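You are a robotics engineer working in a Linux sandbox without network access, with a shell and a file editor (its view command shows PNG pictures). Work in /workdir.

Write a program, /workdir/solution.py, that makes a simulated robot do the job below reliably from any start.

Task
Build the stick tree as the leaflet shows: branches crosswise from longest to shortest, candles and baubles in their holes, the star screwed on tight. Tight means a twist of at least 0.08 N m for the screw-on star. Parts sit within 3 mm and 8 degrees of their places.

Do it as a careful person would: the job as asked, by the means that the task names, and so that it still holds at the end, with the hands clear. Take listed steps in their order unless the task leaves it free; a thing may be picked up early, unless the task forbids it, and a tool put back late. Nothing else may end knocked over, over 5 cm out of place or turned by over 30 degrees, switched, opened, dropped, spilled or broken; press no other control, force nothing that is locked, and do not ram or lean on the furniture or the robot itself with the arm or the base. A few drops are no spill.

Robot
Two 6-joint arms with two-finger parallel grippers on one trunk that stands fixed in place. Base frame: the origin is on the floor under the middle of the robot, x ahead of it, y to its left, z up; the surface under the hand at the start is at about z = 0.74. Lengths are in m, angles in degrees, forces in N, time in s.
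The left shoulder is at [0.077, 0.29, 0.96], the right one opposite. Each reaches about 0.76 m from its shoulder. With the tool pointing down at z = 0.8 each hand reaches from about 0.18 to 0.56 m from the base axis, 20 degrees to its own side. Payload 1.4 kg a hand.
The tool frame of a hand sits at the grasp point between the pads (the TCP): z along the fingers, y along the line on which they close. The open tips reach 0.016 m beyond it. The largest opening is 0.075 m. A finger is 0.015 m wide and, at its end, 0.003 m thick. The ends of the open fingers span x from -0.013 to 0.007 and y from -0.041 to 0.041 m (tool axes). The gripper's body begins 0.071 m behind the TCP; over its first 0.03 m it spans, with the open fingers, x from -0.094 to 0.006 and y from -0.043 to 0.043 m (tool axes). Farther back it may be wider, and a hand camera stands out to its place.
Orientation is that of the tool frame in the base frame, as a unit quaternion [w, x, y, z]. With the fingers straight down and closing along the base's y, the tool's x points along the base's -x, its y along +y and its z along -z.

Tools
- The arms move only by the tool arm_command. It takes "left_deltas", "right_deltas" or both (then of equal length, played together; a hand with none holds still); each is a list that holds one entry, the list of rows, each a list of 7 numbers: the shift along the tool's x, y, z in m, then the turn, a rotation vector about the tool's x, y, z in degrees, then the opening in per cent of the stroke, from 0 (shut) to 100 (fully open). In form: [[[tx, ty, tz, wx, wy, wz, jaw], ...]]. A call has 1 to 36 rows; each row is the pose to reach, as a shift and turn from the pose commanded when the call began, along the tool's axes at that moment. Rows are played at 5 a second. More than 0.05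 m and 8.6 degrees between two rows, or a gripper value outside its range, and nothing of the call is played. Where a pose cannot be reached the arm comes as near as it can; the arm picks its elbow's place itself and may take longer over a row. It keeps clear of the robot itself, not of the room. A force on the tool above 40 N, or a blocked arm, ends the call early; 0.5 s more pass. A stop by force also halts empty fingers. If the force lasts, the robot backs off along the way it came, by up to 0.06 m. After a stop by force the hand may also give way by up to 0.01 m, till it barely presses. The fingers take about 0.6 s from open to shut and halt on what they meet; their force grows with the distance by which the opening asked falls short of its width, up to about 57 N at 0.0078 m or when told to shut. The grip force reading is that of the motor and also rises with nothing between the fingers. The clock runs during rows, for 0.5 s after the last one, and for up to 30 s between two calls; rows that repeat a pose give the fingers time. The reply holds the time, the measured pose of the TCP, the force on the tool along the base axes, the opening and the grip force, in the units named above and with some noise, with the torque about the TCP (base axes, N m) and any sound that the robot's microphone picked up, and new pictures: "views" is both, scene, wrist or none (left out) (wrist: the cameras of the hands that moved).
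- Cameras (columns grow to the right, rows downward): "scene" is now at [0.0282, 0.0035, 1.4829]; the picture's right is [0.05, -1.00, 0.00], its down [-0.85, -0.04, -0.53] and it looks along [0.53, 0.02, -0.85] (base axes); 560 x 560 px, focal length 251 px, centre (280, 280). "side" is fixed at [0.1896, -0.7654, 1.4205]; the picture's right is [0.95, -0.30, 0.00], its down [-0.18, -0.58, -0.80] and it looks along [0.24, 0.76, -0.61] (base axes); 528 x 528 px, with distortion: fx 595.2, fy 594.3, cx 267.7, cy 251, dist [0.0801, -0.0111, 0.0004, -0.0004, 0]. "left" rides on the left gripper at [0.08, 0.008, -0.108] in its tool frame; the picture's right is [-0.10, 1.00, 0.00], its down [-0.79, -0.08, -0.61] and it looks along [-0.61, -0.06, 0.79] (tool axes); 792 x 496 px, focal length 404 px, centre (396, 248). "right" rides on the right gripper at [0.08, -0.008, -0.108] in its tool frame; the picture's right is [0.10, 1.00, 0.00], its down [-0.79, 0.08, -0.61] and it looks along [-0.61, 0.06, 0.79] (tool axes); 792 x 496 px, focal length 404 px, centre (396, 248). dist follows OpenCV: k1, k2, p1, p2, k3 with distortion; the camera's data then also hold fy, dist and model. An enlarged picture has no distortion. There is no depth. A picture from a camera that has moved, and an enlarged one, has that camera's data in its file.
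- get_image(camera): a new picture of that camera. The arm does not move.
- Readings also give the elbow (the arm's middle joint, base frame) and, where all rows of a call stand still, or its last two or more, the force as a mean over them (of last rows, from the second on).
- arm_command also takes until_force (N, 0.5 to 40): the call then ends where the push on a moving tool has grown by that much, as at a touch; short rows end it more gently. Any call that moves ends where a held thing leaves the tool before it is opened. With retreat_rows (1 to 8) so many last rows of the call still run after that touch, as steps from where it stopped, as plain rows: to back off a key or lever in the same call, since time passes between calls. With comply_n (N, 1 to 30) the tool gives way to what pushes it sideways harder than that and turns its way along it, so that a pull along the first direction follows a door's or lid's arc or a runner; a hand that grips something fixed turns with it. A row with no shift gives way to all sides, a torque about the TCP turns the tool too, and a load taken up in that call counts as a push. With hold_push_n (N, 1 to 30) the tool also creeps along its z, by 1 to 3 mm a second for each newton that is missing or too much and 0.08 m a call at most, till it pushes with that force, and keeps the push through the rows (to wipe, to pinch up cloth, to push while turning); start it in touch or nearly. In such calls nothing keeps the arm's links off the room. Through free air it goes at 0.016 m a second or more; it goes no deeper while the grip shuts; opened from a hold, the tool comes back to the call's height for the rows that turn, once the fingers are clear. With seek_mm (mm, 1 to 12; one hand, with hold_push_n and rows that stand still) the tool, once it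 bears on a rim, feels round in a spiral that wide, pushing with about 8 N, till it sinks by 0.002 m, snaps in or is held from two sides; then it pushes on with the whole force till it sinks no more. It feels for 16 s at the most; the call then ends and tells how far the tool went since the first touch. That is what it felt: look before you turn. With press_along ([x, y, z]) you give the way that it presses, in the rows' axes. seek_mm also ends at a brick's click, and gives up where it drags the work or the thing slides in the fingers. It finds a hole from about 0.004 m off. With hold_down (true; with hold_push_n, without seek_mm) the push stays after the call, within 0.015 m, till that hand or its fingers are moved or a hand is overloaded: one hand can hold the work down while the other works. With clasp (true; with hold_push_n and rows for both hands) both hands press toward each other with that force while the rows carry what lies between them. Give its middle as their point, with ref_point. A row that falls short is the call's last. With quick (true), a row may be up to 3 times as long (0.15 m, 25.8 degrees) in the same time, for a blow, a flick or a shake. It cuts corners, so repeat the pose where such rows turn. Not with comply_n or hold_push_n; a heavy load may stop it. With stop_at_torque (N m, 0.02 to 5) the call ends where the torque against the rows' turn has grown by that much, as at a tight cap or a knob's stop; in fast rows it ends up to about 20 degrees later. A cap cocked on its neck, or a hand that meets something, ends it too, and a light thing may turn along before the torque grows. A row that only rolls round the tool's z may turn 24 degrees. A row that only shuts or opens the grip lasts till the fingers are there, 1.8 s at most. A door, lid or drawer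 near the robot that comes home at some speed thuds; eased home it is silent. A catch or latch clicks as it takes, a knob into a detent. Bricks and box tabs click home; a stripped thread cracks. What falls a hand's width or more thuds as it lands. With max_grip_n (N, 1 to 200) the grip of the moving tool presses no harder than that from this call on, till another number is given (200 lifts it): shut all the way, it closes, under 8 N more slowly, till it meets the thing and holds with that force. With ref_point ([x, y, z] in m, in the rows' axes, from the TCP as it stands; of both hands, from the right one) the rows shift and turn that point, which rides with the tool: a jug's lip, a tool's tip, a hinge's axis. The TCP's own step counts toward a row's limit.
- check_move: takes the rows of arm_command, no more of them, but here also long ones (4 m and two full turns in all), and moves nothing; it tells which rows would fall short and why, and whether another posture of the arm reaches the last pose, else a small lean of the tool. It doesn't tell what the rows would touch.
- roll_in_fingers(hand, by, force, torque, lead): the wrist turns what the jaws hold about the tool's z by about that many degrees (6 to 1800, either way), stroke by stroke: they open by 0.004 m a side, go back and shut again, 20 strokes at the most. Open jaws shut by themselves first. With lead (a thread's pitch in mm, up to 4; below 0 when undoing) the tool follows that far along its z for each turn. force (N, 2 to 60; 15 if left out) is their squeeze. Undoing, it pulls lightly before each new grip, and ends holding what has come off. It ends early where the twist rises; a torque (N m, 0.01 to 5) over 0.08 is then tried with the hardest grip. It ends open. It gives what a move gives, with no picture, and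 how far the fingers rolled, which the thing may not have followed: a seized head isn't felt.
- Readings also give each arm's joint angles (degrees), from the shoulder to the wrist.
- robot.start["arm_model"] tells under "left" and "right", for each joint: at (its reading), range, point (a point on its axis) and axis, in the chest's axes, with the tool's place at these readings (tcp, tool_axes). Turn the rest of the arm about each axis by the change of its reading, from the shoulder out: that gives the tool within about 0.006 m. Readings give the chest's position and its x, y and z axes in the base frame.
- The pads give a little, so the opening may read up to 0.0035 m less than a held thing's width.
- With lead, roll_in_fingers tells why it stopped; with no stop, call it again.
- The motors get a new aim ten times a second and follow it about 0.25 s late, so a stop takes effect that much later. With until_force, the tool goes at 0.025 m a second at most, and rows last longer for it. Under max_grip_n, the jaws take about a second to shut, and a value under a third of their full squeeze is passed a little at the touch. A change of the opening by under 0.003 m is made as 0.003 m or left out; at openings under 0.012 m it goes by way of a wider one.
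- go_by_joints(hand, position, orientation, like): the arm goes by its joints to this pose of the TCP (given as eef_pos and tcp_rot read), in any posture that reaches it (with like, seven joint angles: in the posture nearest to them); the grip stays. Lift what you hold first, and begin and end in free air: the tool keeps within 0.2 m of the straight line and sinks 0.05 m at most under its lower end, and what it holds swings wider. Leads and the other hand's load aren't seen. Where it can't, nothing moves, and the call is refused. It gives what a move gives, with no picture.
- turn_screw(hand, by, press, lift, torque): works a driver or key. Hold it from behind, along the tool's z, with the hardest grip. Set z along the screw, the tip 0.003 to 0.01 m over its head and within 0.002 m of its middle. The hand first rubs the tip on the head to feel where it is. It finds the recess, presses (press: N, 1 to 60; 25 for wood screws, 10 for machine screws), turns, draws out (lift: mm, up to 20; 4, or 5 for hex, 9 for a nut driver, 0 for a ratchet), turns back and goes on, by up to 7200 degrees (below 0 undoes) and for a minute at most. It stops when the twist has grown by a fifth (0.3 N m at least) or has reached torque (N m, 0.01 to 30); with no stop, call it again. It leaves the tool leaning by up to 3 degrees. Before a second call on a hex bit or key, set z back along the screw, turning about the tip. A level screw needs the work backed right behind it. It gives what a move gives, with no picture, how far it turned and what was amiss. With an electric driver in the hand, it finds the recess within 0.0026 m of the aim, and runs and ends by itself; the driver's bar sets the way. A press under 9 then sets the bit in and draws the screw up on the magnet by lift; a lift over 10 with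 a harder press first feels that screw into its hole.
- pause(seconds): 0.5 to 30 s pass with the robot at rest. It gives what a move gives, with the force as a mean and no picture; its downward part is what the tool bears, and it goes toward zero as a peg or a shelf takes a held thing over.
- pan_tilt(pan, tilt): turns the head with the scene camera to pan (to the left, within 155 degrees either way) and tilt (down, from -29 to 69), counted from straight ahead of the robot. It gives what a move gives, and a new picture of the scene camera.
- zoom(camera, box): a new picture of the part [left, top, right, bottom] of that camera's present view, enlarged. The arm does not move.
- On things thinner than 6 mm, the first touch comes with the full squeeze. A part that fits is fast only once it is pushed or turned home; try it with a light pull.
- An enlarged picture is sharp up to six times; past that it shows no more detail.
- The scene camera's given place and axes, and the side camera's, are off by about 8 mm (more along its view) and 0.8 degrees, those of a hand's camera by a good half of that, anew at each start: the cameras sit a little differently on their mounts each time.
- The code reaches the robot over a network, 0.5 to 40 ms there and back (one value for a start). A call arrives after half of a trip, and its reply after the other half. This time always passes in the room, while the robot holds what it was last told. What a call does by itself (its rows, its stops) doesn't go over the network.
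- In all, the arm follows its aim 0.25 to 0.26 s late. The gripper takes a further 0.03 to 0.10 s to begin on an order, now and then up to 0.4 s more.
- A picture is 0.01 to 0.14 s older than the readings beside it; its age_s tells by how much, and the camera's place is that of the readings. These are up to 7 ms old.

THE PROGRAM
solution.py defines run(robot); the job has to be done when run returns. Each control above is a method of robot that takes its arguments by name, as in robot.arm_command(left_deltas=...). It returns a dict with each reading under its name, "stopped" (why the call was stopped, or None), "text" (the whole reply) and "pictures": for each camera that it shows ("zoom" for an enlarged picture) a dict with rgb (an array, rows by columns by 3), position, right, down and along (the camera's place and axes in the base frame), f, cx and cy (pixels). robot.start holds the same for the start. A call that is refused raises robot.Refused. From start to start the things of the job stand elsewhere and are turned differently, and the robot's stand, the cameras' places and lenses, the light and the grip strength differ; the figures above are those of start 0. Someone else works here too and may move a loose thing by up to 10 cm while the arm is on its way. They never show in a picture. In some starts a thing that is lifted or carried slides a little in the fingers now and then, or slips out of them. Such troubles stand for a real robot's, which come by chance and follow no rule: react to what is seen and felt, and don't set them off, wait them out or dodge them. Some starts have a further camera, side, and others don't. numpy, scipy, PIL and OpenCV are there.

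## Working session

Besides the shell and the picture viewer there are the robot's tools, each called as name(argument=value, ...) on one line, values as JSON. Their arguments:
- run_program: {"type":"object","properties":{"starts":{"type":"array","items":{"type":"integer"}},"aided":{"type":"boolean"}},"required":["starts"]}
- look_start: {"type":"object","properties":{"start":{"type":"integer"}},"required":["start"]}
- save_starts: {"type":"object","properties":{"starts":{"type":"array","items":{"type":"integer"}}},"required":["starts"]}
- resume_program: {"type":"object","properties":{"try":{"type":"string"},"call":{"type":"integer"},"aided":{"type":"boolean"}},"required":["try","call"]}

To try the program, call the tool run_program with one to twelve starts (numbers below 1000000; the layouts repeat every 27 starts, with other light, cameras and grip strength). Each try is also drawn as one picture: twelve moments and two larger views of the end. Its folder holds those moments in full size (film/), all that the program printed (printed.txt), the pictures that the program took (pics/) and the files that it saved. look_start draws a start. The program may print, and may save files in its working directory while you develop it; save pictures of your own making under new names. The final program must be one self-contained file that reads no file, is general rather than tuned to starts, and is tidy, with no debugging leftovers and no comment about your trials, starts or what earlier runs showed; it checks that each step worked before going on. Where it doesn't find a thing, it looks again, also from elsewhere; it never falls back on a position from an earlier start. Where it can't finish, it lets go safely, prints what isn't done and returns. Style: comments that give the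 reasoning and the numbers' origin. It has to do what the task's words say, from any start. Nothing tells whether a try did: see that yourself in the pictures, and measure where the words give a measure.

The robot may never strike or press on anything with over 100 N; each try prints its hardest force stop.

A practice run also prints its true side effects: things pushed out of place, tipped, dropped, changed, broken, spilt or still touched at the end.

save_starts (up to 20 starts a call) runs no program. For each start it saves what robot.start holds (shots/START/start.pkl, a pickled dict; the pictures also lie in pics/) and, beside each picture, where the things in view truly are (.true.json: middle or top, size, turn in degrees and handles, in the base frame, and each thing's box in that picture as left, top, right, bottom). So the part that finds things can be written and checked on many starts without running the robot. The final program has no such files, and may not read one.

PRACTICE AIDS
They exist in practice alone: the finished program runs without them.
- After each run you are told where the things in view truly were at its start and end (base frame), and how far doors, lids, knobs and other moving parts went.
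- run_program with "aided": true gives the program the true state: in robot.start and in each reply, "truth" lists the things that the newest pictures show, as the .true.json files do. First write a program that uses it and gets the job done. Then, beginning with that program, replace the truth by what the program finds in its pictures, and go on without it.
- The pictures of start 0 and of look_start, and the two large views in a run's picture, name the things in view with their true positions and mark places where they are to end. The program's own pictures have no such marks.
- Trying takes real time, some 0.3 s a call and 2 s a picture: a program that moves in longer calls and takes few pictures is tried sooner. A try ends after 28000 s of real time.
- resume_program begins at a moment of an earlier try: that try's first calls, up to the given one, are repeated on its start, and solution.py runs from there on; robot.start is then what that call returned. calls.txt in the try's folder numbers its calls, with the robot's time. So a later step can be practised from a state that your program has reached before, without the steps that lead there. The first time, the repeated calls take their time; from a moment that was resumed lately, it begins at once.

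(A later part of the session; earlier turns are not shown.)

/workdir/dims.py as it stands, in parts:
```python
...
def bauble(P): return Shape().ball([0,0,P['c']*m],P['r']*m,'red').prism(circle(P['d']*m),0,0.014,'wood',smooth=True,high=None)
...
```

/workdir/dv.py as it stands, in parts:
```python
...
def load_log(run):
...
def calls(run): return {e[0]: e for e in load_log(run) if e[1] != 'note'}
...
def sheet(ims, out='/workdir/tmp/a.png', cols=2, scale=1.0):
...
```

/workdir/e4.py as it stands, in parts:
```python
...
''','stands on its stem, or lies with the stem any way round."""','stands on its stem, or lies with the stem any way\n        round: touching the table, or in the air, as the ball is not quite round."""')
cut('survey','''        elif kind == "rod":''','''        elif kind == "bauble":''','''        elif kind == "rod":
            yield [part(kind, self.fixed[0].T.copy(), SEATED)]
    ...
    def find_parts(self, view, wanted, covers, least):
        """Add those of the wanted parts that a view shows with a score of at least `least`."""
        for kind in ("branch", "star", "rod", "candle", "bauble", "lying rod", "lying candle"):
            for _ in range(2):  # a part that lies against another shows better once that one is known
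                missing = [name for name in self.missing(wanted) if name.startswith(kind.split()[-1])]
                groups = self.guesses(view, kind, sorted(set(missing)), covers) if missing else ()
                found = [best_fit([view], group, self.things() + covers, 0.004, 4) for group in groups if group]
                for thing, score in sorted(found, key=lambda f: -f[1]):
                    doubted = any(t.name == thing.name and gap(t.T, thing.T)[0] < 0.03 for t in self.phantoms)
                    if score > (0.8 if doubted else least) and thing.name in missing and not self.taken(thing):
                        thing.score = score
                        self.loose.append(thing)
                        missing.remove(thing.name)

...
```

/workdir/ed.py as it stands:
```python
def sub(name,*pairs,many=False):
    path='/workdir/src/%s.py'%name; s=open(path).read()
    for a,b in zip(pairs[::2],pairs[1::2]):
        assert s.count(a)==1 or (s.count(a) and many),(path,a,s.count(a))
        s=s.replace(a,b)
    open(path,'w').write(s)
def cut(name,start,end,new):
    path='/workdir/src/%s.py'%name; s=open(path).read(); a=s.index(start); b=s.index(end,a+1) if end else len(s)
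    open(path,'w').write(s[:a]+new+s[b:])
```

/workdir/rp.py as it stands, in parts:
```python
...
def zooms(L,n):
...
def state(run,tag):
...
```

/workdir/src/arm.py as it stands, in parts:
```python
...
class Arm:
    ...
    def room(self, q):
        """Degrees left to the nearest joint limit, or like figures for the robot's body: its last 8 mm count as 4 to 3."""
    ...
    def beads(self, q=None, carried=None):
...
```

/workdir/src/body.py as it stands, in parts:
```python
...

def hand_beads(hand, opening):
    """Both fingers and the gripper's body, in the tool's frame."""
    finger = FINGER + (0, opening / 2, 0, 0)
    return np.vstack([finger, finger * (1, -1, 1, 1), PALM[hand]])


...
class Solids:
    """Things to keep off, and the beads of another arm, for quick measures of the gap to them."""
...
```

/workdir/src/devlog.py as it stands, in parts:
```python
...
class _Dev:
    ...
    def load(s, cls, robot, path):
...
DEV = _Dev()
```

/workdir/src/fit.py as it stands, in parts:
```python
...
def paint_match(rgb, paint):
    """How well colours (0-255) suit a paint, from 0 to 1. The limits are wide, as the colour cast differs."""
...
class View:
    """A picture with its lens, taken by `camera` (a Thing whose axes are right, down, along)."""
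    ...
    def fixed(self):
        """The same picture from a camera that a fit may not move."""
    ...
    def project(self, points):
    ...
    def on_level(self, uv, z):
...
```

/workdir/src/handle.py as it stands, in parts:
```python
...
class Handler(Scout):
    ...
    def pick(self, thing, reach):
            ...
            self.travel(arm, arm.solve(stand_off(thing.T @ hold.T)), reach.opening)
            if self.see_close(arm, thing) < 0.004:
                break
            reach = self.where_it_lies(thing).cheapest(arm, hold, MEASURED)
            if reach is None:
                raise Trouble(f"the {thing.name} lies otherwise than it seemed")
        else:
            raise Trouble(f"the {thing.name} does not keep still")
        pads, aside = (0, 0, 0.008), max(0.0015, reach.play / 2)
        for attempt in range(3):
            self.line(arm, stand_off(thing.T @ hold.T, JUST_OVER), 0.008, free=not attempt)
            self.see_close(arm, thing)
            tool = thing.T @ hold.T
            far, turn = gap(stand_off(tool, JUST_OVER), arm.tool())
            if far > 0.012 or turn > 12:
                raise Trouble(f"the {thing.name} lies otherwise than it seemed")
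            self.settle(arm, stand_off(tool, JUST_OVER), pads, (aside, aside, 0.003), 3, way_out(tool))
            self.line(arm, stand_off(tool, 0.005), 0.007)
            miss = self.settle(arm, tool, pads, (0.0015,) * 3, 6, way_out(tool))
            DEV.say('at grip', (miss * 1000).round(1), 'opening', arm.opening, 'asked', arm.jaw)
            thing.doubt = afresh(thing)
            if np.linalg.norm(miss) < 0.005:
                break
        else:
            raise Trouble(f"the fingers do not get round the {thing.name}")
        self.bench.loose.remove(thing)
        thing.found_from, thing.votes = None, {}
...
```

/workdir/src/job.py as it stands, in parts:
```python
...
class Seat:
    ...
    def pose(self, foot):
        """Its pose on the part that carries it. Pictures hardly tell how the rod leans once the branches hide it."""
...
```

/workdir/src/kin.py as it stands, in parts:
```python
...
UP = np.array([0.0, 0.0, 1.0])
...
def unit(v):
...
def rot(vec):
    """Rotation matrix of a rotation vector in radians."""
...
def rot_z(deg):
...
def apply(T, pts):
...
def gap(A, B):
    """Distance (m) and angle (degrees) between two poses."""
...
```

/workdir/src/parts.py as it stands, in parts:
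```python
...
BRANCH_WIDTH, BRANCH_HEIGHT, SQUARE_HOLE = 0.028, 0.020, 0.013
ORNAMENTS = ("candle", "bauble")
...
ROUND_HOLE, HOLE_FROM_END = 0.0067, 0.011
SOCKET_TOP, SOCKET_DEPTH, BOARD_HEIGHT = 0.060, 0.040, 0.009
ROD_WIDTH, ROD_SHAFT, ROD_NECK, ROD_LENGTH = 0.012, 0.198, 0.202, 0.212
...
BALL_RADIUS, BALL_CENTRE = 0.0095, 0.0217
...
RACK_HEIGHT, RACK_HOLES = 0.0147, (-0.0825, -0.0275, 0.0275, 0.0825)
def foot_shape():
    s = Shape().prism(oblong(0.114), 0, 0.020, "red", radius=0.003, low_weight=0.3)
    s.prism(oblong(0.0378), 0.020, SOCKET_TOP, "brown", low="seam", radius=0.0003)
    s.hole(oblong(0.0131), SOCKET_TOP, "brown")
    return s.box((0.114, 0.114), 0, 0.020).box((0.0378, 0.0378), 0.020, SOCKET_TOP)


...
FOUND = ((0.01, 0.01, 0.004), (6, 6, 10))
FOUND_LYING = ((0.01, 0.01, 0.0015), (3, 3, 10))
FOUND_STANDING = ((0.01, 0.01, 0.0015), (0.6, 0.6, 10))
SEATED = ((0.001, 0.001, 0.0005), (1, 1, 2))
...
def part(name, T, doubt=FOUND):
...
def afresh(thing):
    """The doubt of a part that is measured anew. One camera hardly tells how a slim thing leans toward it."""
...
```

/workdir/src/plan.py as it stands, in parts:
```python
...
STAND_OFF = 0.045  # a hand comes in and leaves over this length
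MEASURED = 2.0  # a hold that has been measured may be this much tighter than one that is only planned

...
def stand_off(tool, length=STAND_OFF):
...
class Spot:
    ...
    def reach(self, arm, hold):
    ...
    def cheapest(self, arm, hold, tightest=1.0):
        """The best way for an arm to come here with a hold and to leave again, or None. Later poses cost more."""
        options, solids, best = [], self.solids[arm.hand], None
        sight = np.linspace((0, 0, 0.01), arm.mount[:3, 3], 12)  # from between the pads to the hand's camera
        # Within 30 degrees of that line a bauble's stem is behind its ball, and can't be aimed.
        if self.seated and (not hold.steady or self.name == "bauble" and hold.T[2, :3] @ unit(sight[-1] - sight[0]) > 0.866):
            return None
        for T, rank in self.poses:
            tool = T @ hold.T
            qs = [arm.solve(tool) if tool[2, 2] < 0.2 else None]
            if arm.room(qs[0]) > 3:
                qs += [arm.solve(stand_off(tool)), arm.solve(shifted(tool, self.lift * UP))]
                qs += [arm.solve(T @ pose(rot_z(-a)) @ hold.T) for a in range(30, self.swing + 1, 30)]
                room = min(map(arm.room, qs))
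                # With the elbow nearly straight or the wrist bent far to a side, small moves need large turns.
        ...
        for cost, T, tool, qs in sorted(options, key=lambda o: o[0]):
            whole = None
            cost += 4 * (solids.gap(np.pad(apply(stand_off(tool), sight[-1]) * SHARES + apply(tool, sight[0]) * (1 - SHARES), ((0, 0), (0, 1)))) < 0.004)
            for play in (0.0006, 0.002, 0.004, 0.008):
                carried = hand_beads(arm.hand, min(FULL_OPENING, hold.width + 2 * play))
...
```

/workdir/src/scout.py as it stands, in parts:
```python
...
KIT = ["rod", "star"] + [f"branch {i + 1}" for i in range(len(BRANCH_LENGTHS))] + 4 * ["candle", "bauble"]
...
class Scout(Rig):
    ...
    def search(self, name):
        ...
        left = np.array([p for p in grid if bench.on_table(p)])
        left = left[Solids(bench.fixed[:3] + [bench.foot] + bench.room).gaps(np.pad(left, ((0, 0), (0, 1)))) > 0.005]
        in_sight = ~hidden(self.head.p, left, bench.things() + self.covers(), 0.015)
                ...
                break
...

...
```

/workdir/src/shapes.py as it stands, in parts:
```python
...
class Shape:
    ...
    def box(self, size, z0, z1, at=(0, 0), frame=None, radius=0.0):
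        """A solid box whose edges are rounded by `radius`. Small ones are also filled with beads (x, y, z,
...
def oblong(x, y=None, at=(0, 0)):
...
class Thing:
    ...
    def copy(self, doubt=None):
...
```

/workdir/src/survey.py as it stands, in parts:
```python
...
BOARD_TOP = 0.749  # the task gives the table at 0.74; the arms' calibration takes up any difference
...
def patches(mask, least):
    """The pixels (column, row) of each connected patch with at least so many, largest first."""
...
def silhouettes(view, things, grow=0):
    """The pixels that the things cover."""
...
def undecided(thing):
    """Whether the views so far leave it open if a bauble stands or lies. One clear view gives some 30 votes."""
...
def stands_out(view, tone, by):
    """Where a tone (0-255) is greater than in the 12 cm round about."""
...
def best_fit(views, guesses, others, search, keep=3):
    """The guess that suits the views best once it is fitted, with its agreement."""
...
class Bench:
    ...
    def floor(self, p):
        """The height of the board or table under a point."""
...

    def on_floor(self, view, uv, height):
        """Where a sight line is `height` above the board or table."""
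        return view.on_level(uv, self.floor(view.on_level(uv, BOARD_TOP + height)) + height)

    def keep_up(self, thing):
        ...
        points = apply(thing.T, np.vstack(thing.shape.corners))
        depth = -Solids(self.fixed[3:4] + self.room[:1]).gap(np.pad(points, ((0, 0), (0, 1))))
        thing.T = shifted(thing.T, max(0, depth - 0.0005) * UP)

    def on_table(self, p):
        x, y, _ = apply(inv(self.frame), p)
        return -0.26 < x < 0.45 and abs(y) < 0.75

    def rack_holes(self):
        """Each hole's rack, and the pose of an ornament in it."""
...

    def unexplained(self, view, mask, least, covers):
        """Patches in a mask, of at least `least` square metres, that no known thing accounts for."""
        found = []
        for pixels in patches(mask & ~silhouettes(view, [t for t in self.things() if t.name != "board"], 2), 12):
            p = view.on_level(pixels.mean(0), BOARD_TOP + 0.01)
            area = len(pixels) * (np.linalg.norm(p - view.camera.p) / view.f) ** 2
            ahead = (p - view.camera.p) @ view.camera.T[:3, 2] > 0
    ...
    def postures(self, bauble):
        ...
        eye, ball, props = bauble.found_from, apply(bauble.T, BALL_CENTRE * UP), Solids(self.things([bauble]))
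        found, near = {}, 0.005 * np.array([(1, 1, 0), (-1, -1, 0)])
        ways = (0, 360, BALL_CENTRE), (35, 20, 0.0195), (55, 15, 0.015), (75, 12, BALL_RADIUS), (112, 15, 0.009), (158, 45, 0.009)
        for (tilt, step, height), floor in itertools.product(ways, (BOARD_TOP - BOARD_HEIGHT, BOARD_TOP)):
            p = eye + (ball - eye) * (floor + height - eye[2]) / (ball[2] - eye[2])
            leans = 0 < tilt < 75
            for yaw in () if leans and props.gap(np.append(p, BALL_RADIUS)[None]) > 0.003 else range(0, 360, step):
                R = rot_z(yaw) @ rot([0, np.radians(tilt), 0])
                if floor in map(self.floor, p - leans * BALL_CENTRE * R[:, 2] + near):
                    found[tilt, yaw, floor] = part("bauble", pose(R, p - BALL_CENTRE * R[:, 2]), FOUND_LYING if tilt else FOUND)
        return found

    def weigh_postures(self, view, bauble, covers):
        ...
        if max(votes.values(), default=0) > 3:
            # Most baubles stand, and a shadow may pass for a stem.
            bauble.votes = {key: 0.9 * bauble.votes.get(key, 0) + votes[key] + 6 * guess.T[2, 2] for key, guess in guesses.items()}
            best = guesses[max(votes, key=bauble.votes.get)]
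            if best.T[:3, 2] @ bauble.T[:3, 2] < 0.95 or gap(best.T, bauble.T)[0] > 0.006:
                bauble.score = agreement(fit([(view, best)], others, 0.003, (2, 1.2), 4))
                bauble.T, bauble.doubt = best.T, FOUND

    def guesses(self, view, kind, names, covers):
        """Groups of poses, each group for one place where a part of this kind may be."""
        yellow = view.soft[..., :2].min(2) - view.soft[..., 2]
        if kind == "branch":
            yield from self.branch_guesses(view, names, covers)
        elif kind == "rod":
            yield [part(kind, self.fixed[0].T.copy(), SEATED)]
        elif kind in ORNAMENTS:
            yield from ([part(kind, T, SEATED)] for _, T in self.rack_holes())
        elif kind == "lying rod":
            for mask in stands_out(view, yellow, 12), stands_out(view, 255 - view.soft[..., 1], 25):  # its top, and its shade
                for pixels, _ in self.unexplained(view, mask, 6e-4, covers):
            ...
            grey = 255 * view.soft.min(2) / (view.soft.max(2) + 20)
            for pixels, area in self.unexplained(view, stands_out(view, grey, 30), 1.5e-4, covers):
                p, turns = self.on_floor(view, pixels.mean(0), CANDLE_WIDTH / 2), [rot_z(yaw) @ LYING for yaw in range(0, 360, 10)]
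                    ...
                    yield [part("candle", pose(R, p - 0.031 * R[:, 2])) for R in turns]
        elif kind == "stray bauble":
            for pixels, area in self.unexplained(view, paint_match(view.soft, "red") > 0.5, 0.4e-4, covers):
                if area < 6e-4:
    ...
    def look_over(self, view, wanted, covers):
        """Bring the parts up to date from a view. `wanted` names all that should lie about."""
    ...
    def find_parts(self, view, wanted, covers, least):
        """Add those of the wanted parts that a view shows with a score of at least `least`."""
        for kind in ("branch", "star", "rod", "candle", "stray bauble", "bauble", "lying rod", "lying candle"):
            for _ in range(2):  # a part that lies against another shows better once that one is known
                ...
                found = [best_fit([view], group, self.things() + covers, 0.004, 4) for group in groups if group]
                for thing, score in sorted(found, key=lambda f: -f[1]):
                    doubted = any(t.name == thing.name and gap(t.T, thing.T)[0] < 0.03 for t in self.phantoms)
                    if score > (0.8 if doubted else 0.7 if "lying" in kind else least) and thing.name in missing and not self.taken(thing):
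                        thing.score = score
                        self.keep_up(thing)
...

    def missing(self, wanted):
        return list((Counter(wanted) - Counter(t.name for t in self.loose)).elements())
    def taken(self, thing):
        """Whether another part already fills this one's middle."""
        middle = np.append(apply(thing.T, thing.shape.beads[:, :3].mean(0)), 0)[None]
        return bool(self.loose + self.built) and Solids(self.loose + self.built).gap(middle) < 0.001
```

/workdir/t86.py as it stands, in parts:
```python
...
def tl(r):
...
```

```bash
cd /workdir && export OMP_NUM_THREADS=1 && python - <<'E'
from ed import *
sub('body','''def hand_beads(hand, opening):''','''def specks(points):
    """Points as beads with no size."""
    return np.pad(np.atleast_2d(points), ((0, 0), (0, 1)))


def hand_beads(hand, opening):''')
sub('plan','''        sight = np.linspace((0, 0, 0.01), arm.mount[:3, 3], 12)  # from between the pads to the hand's camera
        # Within 30 degrees of that line a bauble's stem is behind its ball, and can't be aimed.
        if self.seated and (not hold.steady or self.name == "bauble" and hold.T[2, :3] @ unit(sight[-1] - sight[0]) > 0.866):
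''','''        eye = arm.mount[:3, 3]
        # A stem within 30 degrees of the hand's line of sight is hidden by its ball, and can't be aimed.
        if self.seated and (not hold.steady or self.name == "bauble" and hold.T[2, :3] @ unit(eye - PADS) > 0.866):
''','''            whole = None
            cost += 4 * (solids.gap(np.pad(apply(stand_off(tool), sight[-1]) * SHARES + apply(tool, sight[0]) * (1 - SHARES), ((0, 0), (0, 1)))) < 0.004)
''','''            blind = solids.gap(specks(np.linspace(apply(tool, PADS), apply(stand_off(tool), eye), 16)[2:])) < 0.004
            cost, whole = cost + 4 * blind, None
''','''MEASURED = 2.0 ''','''PADS = np.array([0, 0, 0.008])  # the middle of the pads, in the tool's frame
MEASURED = 2.0 ''')
sub('handle','''        pads, aside = (0, 0, 0.008), max(0.0015, reach.play / 2)''','''        aside = max(0.0015, reach.play / 2)''',
'''JUST_OVER), pads, (aside''','''JUST_OVER), PADS, (aside''','''tool, pads, (0.0015''','''tool, PADS, (0.0015''')
sub('scout','np.pad(left, ((0, 0), (0, 1)))','specks(left)')
sub('survey','np.pad(points, ((0, 0), (0, 1)))','specks(points)',
'''        middle = np.append(apply(thing.T, thing.shape.beads[:, :3].mean(0)), 0)[None]''','''        middle = specks(apply(thing.T, thing.shape.beads[:, :3].mean(0)))''',
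'''    def on_floor(self, view, uv, height):
        """Where a sight line is `height` above the board or table."""
        return view.on_level(uv, self.floor(view.on_level(uv, BOARD_TOP + height)) + height)
''','''    def tops(self):
        """The heights of all that a part may have dropped onto, from the top down, and a test for such a place."""
        things = [self.room[0], self.foot] + self.fixed[1:] + [t for t in self.built if t.name.startswith("branch")]
        heights = [-BOARD_HEIGHT, 0, RACK_HEIGHT, PLATE_HEIGHT] + [SOCKET_TOP + (i + 1) * BRANCH_HEIGHT for i in range(len(things) - 5)]
        solids = Solids(things)
        return [BOARD_TOP + h for h in heights[::-1]], lambda p, top: abs(solids.gap(specks((*p[:2], top + 0.003))) - 0.003) < 0.002

    def on_floor(self, view, uv, height):
        """Where a sight line is `height` above the first top that it meets."""
        tops, bears = self.tops()
        return view.on_level(uv, next((top for top in tops if bears(view.on_level(uv, top + 0.008), top)), tops[-1]) + height)
''','''    def unexplained(self, view, mask, least, covers):
        """Patches in a mask, of at least `least` square metres, that no known thing accounts for."""
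        found = []
        for pixels in patches(mask & ~silhouettes(view, [t for t in self.things() if t.name != "board"], 2), 12):
            p = view.on_level(pixels.mean(0), BOARD_TOP + 0.01)
''','''    def unexplained(self, view, mask, least, covers, grounds=("board",)):
        """Patches in a mask, of at least `least` square metres, that no known thing but the `grounds` accounts for."""
        found = []
        for pixels in patches(mask & ~silhouettes(view, [t for t in self.things() if not t.name.startswith(grounds)], 2), 12):
            p = self.on_floor(view, pixels.mean(0), 0.01)
''','''        found, near = {}, 0.005 * np.array([(1, 1, 0), (-1, -1, 0)])
''','''        found, near, (tops, bears) = {}, 0.003 * np.array([(1, 1, 0), (-1, -1, 0)]), self.tops()
''','''itertools.product(ways, (BOARD_TOP - BOARD_HEIGHT, BOARD_TOP)):''','''itertools.product(ways, tops):''',
'''            leans = 0 < tilt < 75
            for yaw in () if leans and props.gap(np.append(p, BALL_RADIUS)[None]) > 0.003 else range(0, 360, step):
                R = rot_z(yaw) @ rot([0, np.radians(tilt), 0])
                if floor in map(self.floor, p - leans * BALL_CENTRE * R[:, 2] + near):
                    found[tilt, yaw, floor] = part("bauble", pose(R, p - BALL_CENTRE * R[:, 2]), FOUND_LYING if tilt else FOUND)
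''','''            leans = 0 < tilt < 75
            if props.gap(specks(p)) < BALL_RADIUS + 0.003 if leans else any(bears(at, floor) for at in p + near):
                for yaw in range(0, 360, step):
                    T = pose(rot_z(yaw) @ rot([0, np.radians(tilt), 0]), p) @ pose(None, -BALL_CENTRE * UP)
                    if not leans or any(bears(at, floor) for at in T[:3, 3] + near):
                        found[tilt, yaw, floor] = part("bauble", T, FOUND_LYING if tilt else FOUND_STANDING)
''','''best.T, FOUND
''','''best.T, afresh(best)
''','''stands_out(view, grey, 30), 1.5e-4, covers):''','''stands_out(view, grey, 30), 1.5e-4, covers, ("board", "branch", "foot", "rack")):''',
'''> 0.5, 0.4e-4, covers):''','''> 0.5, 0.4e-4, covers, ("board", "branch")):''')
sub('parts','''SOCKET_TOP, SOCKET_DEPTH, BOARD_HEIGHT = 0.060, 0.040, 0.009''','''SOCKET_TOP, SOCKET_DEPTH, PLATE_HEIGHT, BOARD_HEIGHT = 0.060, 0.040, 0.020, 0.009''',
'''oblong(0.114), 0, 0.020, "red"''','''oblong(0.114), 0, PLATE_HEIGHT, "red"''','''oblong(0.0378), 0.020, SOCKET_TOP''','''oblong(0.0378), PLATE_HEIGHT, SOCKET_TOP''',
'''s.box((0.114, 0.114), 0, 0.020).box((0.0378, 0.0378), 0.020, SOCKET_TOP)''','''s.box((0.114, 0.114), 0, PLATE_HEIGHT).box((0.0378, 0.0378), PLATE_HEIGHT, SOCKET_TOP)''')
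E
ls runs/029_start31 | tr '\n' ' '; grep -h "survey" runs/029_start31/dev.txt | cut -c1-8 | tr '\n' ' '
cat > t105.py <<'E'
from rp import *
import time
L=load_log('029_start31'); job=DEV.load(Job,None,glob.glob('runs/029_start31/state_n16_*')[0]); b=job.bench
for n in (763,790):
    v=View(zooms(L,n),job.head.copy()); b.loose=[]; t0=time.time()
    b.look_over(v,['bauble','bauble','candle'],b.room[1:]); print(n,[(t.name,round(t.score,2),t.p.round(3).tolist(),round(float(t.T[2,2]),1),undecided(t)) for t in b.loose],time.time()-t0)
E
python t105.py; python t86.py 029_start{28,29,31,32,36,37,38,44,46,47,51,52}
```

```text
calls.txt dev.txt film.png log00.pkl log01.pkl log02.pkl printed.txt solution.py state_awake_44.pkl state_end_1166.pkl state_n10_399.pkl state_n11_470.pkl state_n12_511.pkl state_n13_547.pkl state_n14_602.pkl state_n15_628.pkl state_n16_758.pkl state_n1_97.pkl state_n2_134.pkl state_n3_164.pkl state_n4_206.pkl state_n5_235.pkl state_n6_263.pkl state_n7_292.pkl state_n8_340.pkl state_n9_367.pkl [10] sur [172] su [557] su [670] su [673] su [763] su [787] su [790] su [814] su [817] su [860] su [863] su [889] su [892] su [944] su [947] su [1002] s [1005] s [1058] s [1061] s [1112] s [1115] s 763 [] 1.933563232421875
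790 [('candle', 0.74, [0.601, 0.663, 0.748], 0.0, False)] 1.6098518371582031
029_start28 [(0.95, [0.52, -0.39], 1.0, 0.749), (0.77, [0.32, 0.15], 1.0, 0.749), (0.71, [0.42, 0.23], 1.0, 0.749), (0.62, [0.49, -0.67], 0.3, 0.744)] [] 0.85
     extra [('bauble', 0.67, [0.547, -0.277, 0.751])]
029_start29 [(0.92, [0.6, -0.28], 1.0, 0.74), (0.78, [0.63, -0.16], 0.3, 0.745), (0.71, [0.37, 0.22], 1.0, 0.749), (0.67, [0.51, 0.4], 1.0, 0.749)] [] 0.83
     extra [('rod', 0.83, [0.512, -0.352, 0.757]), ('candle', 0.84, [0.439, 0.697, 0.803])]
029_start31 [(0.93, [0.55, -0.33], 1.0, 0.749), (0.93, [0.59, -0.17], 1.0, 0.763), (0.81, [0.51, 0.19], 1.0, 0.749), (0.79, [0.55, 0.16], 1.0, 0.749)] [] 0.77
     extra [('star', 0.4, [0.254, 0.164, 0.748])]
029_start32 [(0.86, [0.5, 0.07], 1.0, 0.749), (0.85, [0.4, -0.36], 0.8, 0.741), (0.8, [0.48, -0.06], 1.0, 0.749), (0.79, [0.36, 0.14], 1.0, 0.749)] ['star'] 0.69
     extra []
029_start36 [(1.0, [0.62, -0.4], 0.3, 0.744), (0.86, [0.53, -0.1], 1.0, 0.749), (0.76, [0.43, -0.48], 1.0, 0.74), (0.71, [0.38, 0.25], 1.0, 0.749)] [] 0.86
     extra []
029_start37 [(0.92, [0.38, -0.2], 1.0, 0.749), (0.83, [0.26, -0.28], 1.0, 0.749), (0.83, [0.26, 0.4], 1.0, 0.749), (0.71, [0.52, 0.09], 1.0, 0.749)] [] 0.68
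     extra [('rod', 0.95, [0.423, -0.309, 0.756]), ('candle', 0.79, [0.491, -0.627, 0.747])]
029_start38 [(0.99, [0.45, 0.36], 0.8, 0.742), (0.93, [0.59, -0.45], 1.0, 0.74), (0.86, [0.56, -0.33], 0.8, 0.751), (0.71, [0.52, 0.37], 1.0, 0.74)] [] 0.79
     extra [('star', 0.4, [0.405, 0.198, 0.757]), ('candle', 0.78, [0.61, -0.658, 0.749])]
029_start44 [(0.99, [0.48, -0.43], 1.0, 0.749), (0.85, [0.54, -0.13], 1.0, 0.749), (0.78, [0.4, 0.28], 1.0, 0.749), (0.75, [0.35, 0.15], 1.0, 0.749)] [] 0.85
     extra [('bauble', 0.63, [0.437, -0.565, 0.74]), ('candle', 0.73, [0.447, -0.668, 0.746])]
029_start46 [(0.93, [0.54, -0.42], 1.0, 0.74), (0.87, [0.6, 0.03], 1.0, 0.749), (0.79, [0.5, -0.1], 1.0, 0.749), (0.69, [0.37, 0.26], 1.0, 0.749)] [] 0.84
     extra [('star', 0.44, [0.287, 0.21, 0.748]), ('rod', 0.89, [0.528, -0.358, 0.758]), ('candle', 0.74, [0.583, 0.642, 0.747])]
029_start47 [(0.85, [0.43, -0.2], 1.0, 0.749), (0.77, [0.35, 0.14], 1.0, 0.749), (0.73, [0.28, -0.33], 1.0, 0.749), (0.64, [0.35, 0.29], 1.0, 0.749)] ['branch 2'] 0.69
     extra []
029_start51 [(0.9, [0.28, 0.21], 0.8, 0.742), (0.87, [0.49, 0.15], 1.0, 0.749), (0.87, [0.53, -0.06], 1.0, 0.749), (0.86, [0.61, -0.33], 1.0, 0.749)] [] 0.86
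     extra []
029_start52 [(0.93, [0.49, -0.34], 1.0, 0.749), (0.92, [0.42, -0.02], 1.0, 0.749), (0.8, [0.37, -0.4], 1.0, 0.749), (0.79, [0.52, 0.05], 1.0, 0.749)] [] 0.79
     extra [('rod', 0.9, [0.549, -0.424, 0.758])]
```

```bash
cd /workdir && export OMP_NUM_THREADS=1 && python - <<'E'
from ed import *
sub('survey','''        elif kind in ORNAMENTS:
            yield from ([part(kind, T, SEATED)] for _, T in self.rack_holes())
        elif kind == "lying rod":''','''        elif kind == "lying rod":''',
'''        if kind == "branch":
            yield from self.branch''','''        if kind in ORNAMENTS:
            yield from ([part(kind, T, SEATED)] for _, T in self.rack_holes())
        if kind == "branch":
            yield from self.branch''',
'''elif kind == "stray bauble":''','''elif kind == "bauble":''','''"candle", "stray bauble", "bauble", "lying rod"''','''"candle", "bauble", "lying rod"''',
'''                for thing, score in sorted(found, key=lambda f: -f[1]):
                    doubted = any(t.name == thing.name and gap(t.T, thing.T)[0] < 0.03 for t in self.phantoms)
                    if score > (0.8 if doubted else 0.7 if "lying" in kind else least) and thing.name in missing and not self.taken(thing):
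''','''                for thing, score in sorted(found, key=lambda f: self.doubted(f[0]) - f[1]):
                    enough = 0.8 if self.doubted(thing) else 0.7 if "lying" in kind else least
                    if score > enough and thing.name in missing and not self.taken(thing):
''','''    def missing(self, wanted):''','''    def doubted(self, thing):
        return any(t.name == thing.name and gap(t.T, thing.T)[0] < 0.03 for t in self.phantoms)

    def missing(self, wanted):''','abs(y) < 0.75','abs(y) < 0.58')
from t86 import *
C=calls('029_start31'); print({(tuple(t['centre']),t['tilt']) for n in (0,10,20,30) for t in tl(C[n][3]) if 'bauble' in t['name']})
print({(tuple(t['centre']),t['tilt']) for n in range(759,764) for t in tl(C[n][3]) if 'bauble' in t['name']})
L=load_log('029_start31'); job=DEV.load(Job,None,glob.glob('runs/029_start31/state_n16_*')[0]); v=View(zooms(L,763),job.head.copy())
u,w=v.project(np.array([0.443,0.138,0.883]))[0].astype(int); ims=[cv2.resize(v.rgb[w-100:w+100,u-100:u+100],None,fx=2,fy=2)]
L=load_log('029_start37'); job=state('029_start37','awake'); v=View(zooms(L,24),job.head.copy())
u,w=v.project(np.array([0.45,-0.25,0.756]))[0].astype(int); ims.append(v.rgb[w-200:w+200,u-250:u+250])
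sheet(ims)
E
```

```text
{((0.547, 0.167, 0.764), 0), ((0.604, -0.163, 0.755), 0), ((0.501, 0.2, 0.764), 0)}
{((0.443, 0.138, 0.883), 157), ((0.442, -0.015, 0.911), 0), ((0.498, 0.045, 0.931), 0)}
```

View /workdir/tmp/a.png

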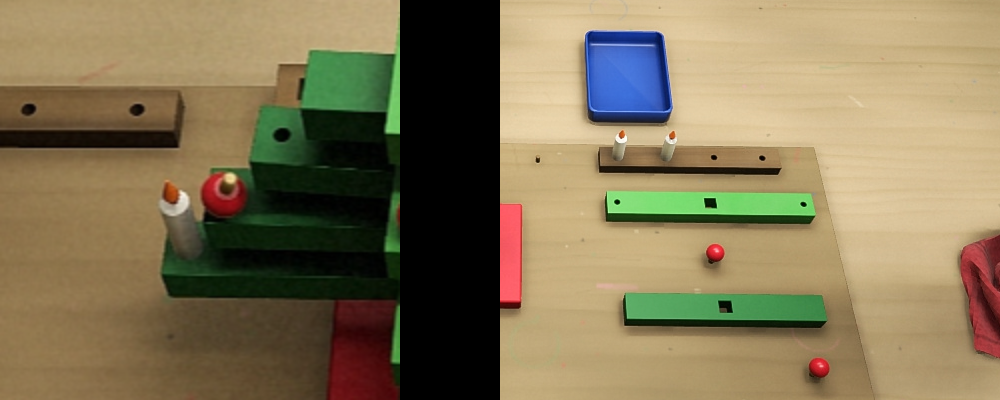

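```bash
cd /workdir && export OMP_NUM_THREADS=1 && cat > t106.py <<'E'
from rp import *
L=load_log('029_start31'); job=DEV.load(Job,None,glob.glob('runs/029_start31/state_n16_*')[0]); b=job.bench
v=View(zooms(L,763),job.head.copy()); b.loose=[]
for px,a in b.unexplained(v,paint_match(v.soft,"red")>0.5,0.4e-4,b.room[1:],("board","branch")): print(b.on_floor(v,px.mean(0),0.01),a)
for g in b.guesses(v,'bauble',['bauble'],b.room[1:]):
    if g[0].found_from is not None:
        print(g[0].p,g[0].T[2,2],sorted([(round(x,1),k) for k,x in g[0].votes.items()])[-4:]); print(best_fit([v],g,b.things()+b.room[1:],0.004,4)[1],b.taken(g[0]))
E
python t106.py
```

```text
[0.5278 0.158  0.759 ] 0.0003111520973291011
[0.4553 0.1447 0.8507] 0.8236844027339532 [(np.float64(20.6), (35, 200, 0.849)), (np.float64(20.9), (35, 260, 0.849)), (np.float64(22.9), (35, 300, 0.849)), (np.float64(23.0), (35, 280, 0.849))]
0.7140472221849975 True
```

```bash
cd /workdir && export OMP_NUM_THREADS=1 && python - <<'E'
from ed import *
sub('survey','lambda p, top: abs(solids.gap(specks((*p[:2], top + 0.003))) - 0.003) < 0.002','lambda p, top: 0 < solids.gap(specks((*p[:2], top + 0.005))) < 0.008',
'''            # Most baubles stand, and a shadow may pass for a stem.
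            bauble.votes = {key: 0.9 * bauble.votes.get(key, 0) + votes[key] + 6 * guess.T[2, 2] for key, guess in guesses.items()}
''','''            # Most baubles stand, on the board or the table, and a shadow may pass for a stem.
            bauble.votes = {key: 0.9 * bauble.votes.get(key, 0) + votes[key] + 6 * guess.T[2, 2] - 4 * (key[2] > BOARD_TOP)
                            for key, guess in guesses.items()}
''')
E
python t106.py; cat > t107.py <<'E'
from t86 import *
for run in sys.argv[1:]:
    L=load_log(run); n=max(e[0] for e in L if e[1]=='zoom' and e[0]<25); job=state(run,'awake'); v=View(zooms(L,n),job.head.copy()); b=job.bench; b.loose=[]
    TR={(tuple(t['centre']),t['tilt']) for e in L if e[0]<44 and e[1]!='note' for t in tl(e[3]) if 'bauble' in t['name']}
    t0=time.time(); b.look_over(v,KIT,b.room[1:]); out=[]
    for t in b.loose:
        if t.name=='bauble':
            c=apply(t.T,0.0155*UP); x=min(TR,key=lambda x:np.linalg.norm(x[0]-c)); tilt=np.degrees(np.arccos(t.T[2,2]))
            if np.linalg.norm(x[0]-c)>0.04: out.append('?(%.2f %.2f %.3f) %.0f u%d'%(*c,tilt,undecided(t)))
            elif abs(tilt-x[1])>10 or abs(c[2]-x[0][2])>0.003: out.append('BAD tilt %.0f/%d z %.3f/%.3f u%d'%(tilt,x[1],c[2],x[0][2],undecided(t)))
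            else: out.append('ok u%d'%undecided(t))
    print(run,out,b.missing(KIT),'%.0f s'%(time.time()-t0))
E
python t107.py 029_start{28,29,31,32,36,37,38,44,46,47,51,52}
```

```text
[0.448  0.1305 0.879 ] 0.00021679705267530953
[0.4394 0.1486 0.8728] 0.2557304844633398 [(np.float64(16.1), (35, 300, 0.849)), (np.float64(16.3), (75, 252, 0.869)), (np.float64(16.3), (75, 264, 0.869)), (np.float64(17.8), (75, 300, 0.869))]
0.7450206269585882 False
029_start28 ['?(0.52 -0.39 0.764) 9 u1', 'ok u1', 'ok u1', 'ok u0'] [] 1 s
029_start29 ['?(0.60 -0.28 0.755) 1 u1', 'BAD tilt 75/0 z 0.749/0.755 u1', 'ok u1', 'BAD tilt 2/75 z 0.764/0.757 u1'] [] 2 s
029_start31 ['ok u1', '?(0.55 -0.33 0.764) 0 u1', 'ok u1', 'ok u1'] [] 2 s
029_start32 ['ok u1', '?(0.40 -0.36 0.754) 35 u1', 'ok u1', 'ok u1'] ['star'] 2 s
029_start36 ['ok u1', 'ok u1', '?(0.43 -0.48 0.755) 1 u1', 'ok u1'] [] 1 s
029_start37 ['ok u1', '?(0.26 -0.28 0.764) 0 u1', 'ok u1', 'ok u1'] [] 1 s
029_start38 ['BAD tilt 35/0 z 0.754/0.764 u1', '?(0.59 -0.45 0.755) 1 u1', 'BAD tilt 36/0 z 0.763/0.764 u1', 'ok u1'] [] 2 s
029_start44 ['?(0.48 -0.43 0.764) 1 u1', 'ok u1', 'ok u1', 'ok u1'] [] 2 s
029_start46 ['?(0.54 -0.42 0.755) 1 u1', 'ok u1', 'ok u1', 'ok u1'] [] 1 s
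029_start47 ['ok u1', 'ok u1', '?(0.28 -0.33 0.764) 1 u1', 'ok u1'] ['branch 2'] 1 s
029_start51 ['ok u1', 'ok u1', 'ok u1', 'BAD tilt 0/0 z 0.764/0.755 u1'] [] 2 s
029_start52 ['ok u1', 'ok u1', '?(0.37 -0.40 0.764) 0 u1', 'ok u1'] [] 1 s
```

```bash
cd /workdir && export OMP_NUM_THREADS=1 && (python sim2.py "range(0,27,2)" 100 0 > tmp/s1.txt 2>&1 & python sim2.py "range(1,27,2)" 100 0 > tmp/s2.txt 2>&1; wait); cat tmp/s1.txt tmp/s2.txt | sort -n | cut -c1-170
```

```text
0 [0.45 0.  ] ok 9:5 13:6 18 s (2)
1 [0.45 0.  ] ok 9:5 13:6 20 s (3)
2 [0.45 0.05] ok 9:5 13:6 18 s (3)
3 [0.45 0.05] ok 9:5 13:6 14 s (2)
4 [0.45 0.05] ok mv:b8 mv:b7 9:5 13:6 mv:star 22 s (4)
5 [0.4  0.05] ok mv:b8 mv:baubleR 30 s (9)
6 [ 0.4 -0.1] ok mv:b6 21 s (4)
7 [ 0.4  -0.05] FAIL there is no way to take the star [[0.203, -0.282, -0.001, 150]]  26 s (5)
8 [ 0.4  -0.05] ok mv:b8 mv:star 25 s (8)
9 [ 0.45 -0.05] ok 9:5 mv:bauble 13:6 34 s (17)
10 [0.4  0.05] ok mv:b6 mv:b7 28 s (3)
11 [ 0.4  -0.05] ok mv:b2 22 s (3)
12 [0.45 0.  ] ok mv:baubleR mv:baubleR mv:b7 9:5 13:6 29 s (11)
13 [0.4 0. ] ok mv:b1 mv:b2 5:6 mv:b8 mv:star 26 s (3)
14 [0.45 0.  ] ok mv:star mv:b7 9:5 13:6 16 s (3)
15 [0.45 0.05] ok mv:b8 9:5 13:6 16 s (2)
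16 [0.45 0.05] ok 9:5 13:6 18 s (3)
17 [ 0.45 -0.05] ok 9:5 13:6 mv:star 17 s (2)
18 [ 0.5  -0.05] ok mv:baubleR 9:7 12:6 13:7 15:7 22 s (6)
19 [0.5 0. ] ok mv:baubleR mv:baubleR mv:baubleR 9:9 13:7 31 s (16)
20 [0.4  0.05] ok mv:b1 mv:b2 24 s (4)
21 [ 0.4 -0.1] FAIL there is no way to take the bauble [[0.177, 0.202, -0.009, -62]] mv:baubleR mv:star 37 s (9)
22 [0.45 0.05] ok mv:baubleR mv:star 9:5 13:6 21 s (7)
23 [0.35 0.05] ok mv:baubleR mv:b7 mv:b8 36 s (8)
24 [0.45 0.05] ok 9:5 mv:bauble 13:6 38 s (18)
25 [ 0.5  -0.05] ok mv:baubleR 9:7 12:6 13:7 22 s (6)
26 [ 0.45 -0.05] ok mv:baubleR 9:5 13:7 23 s (7)
```

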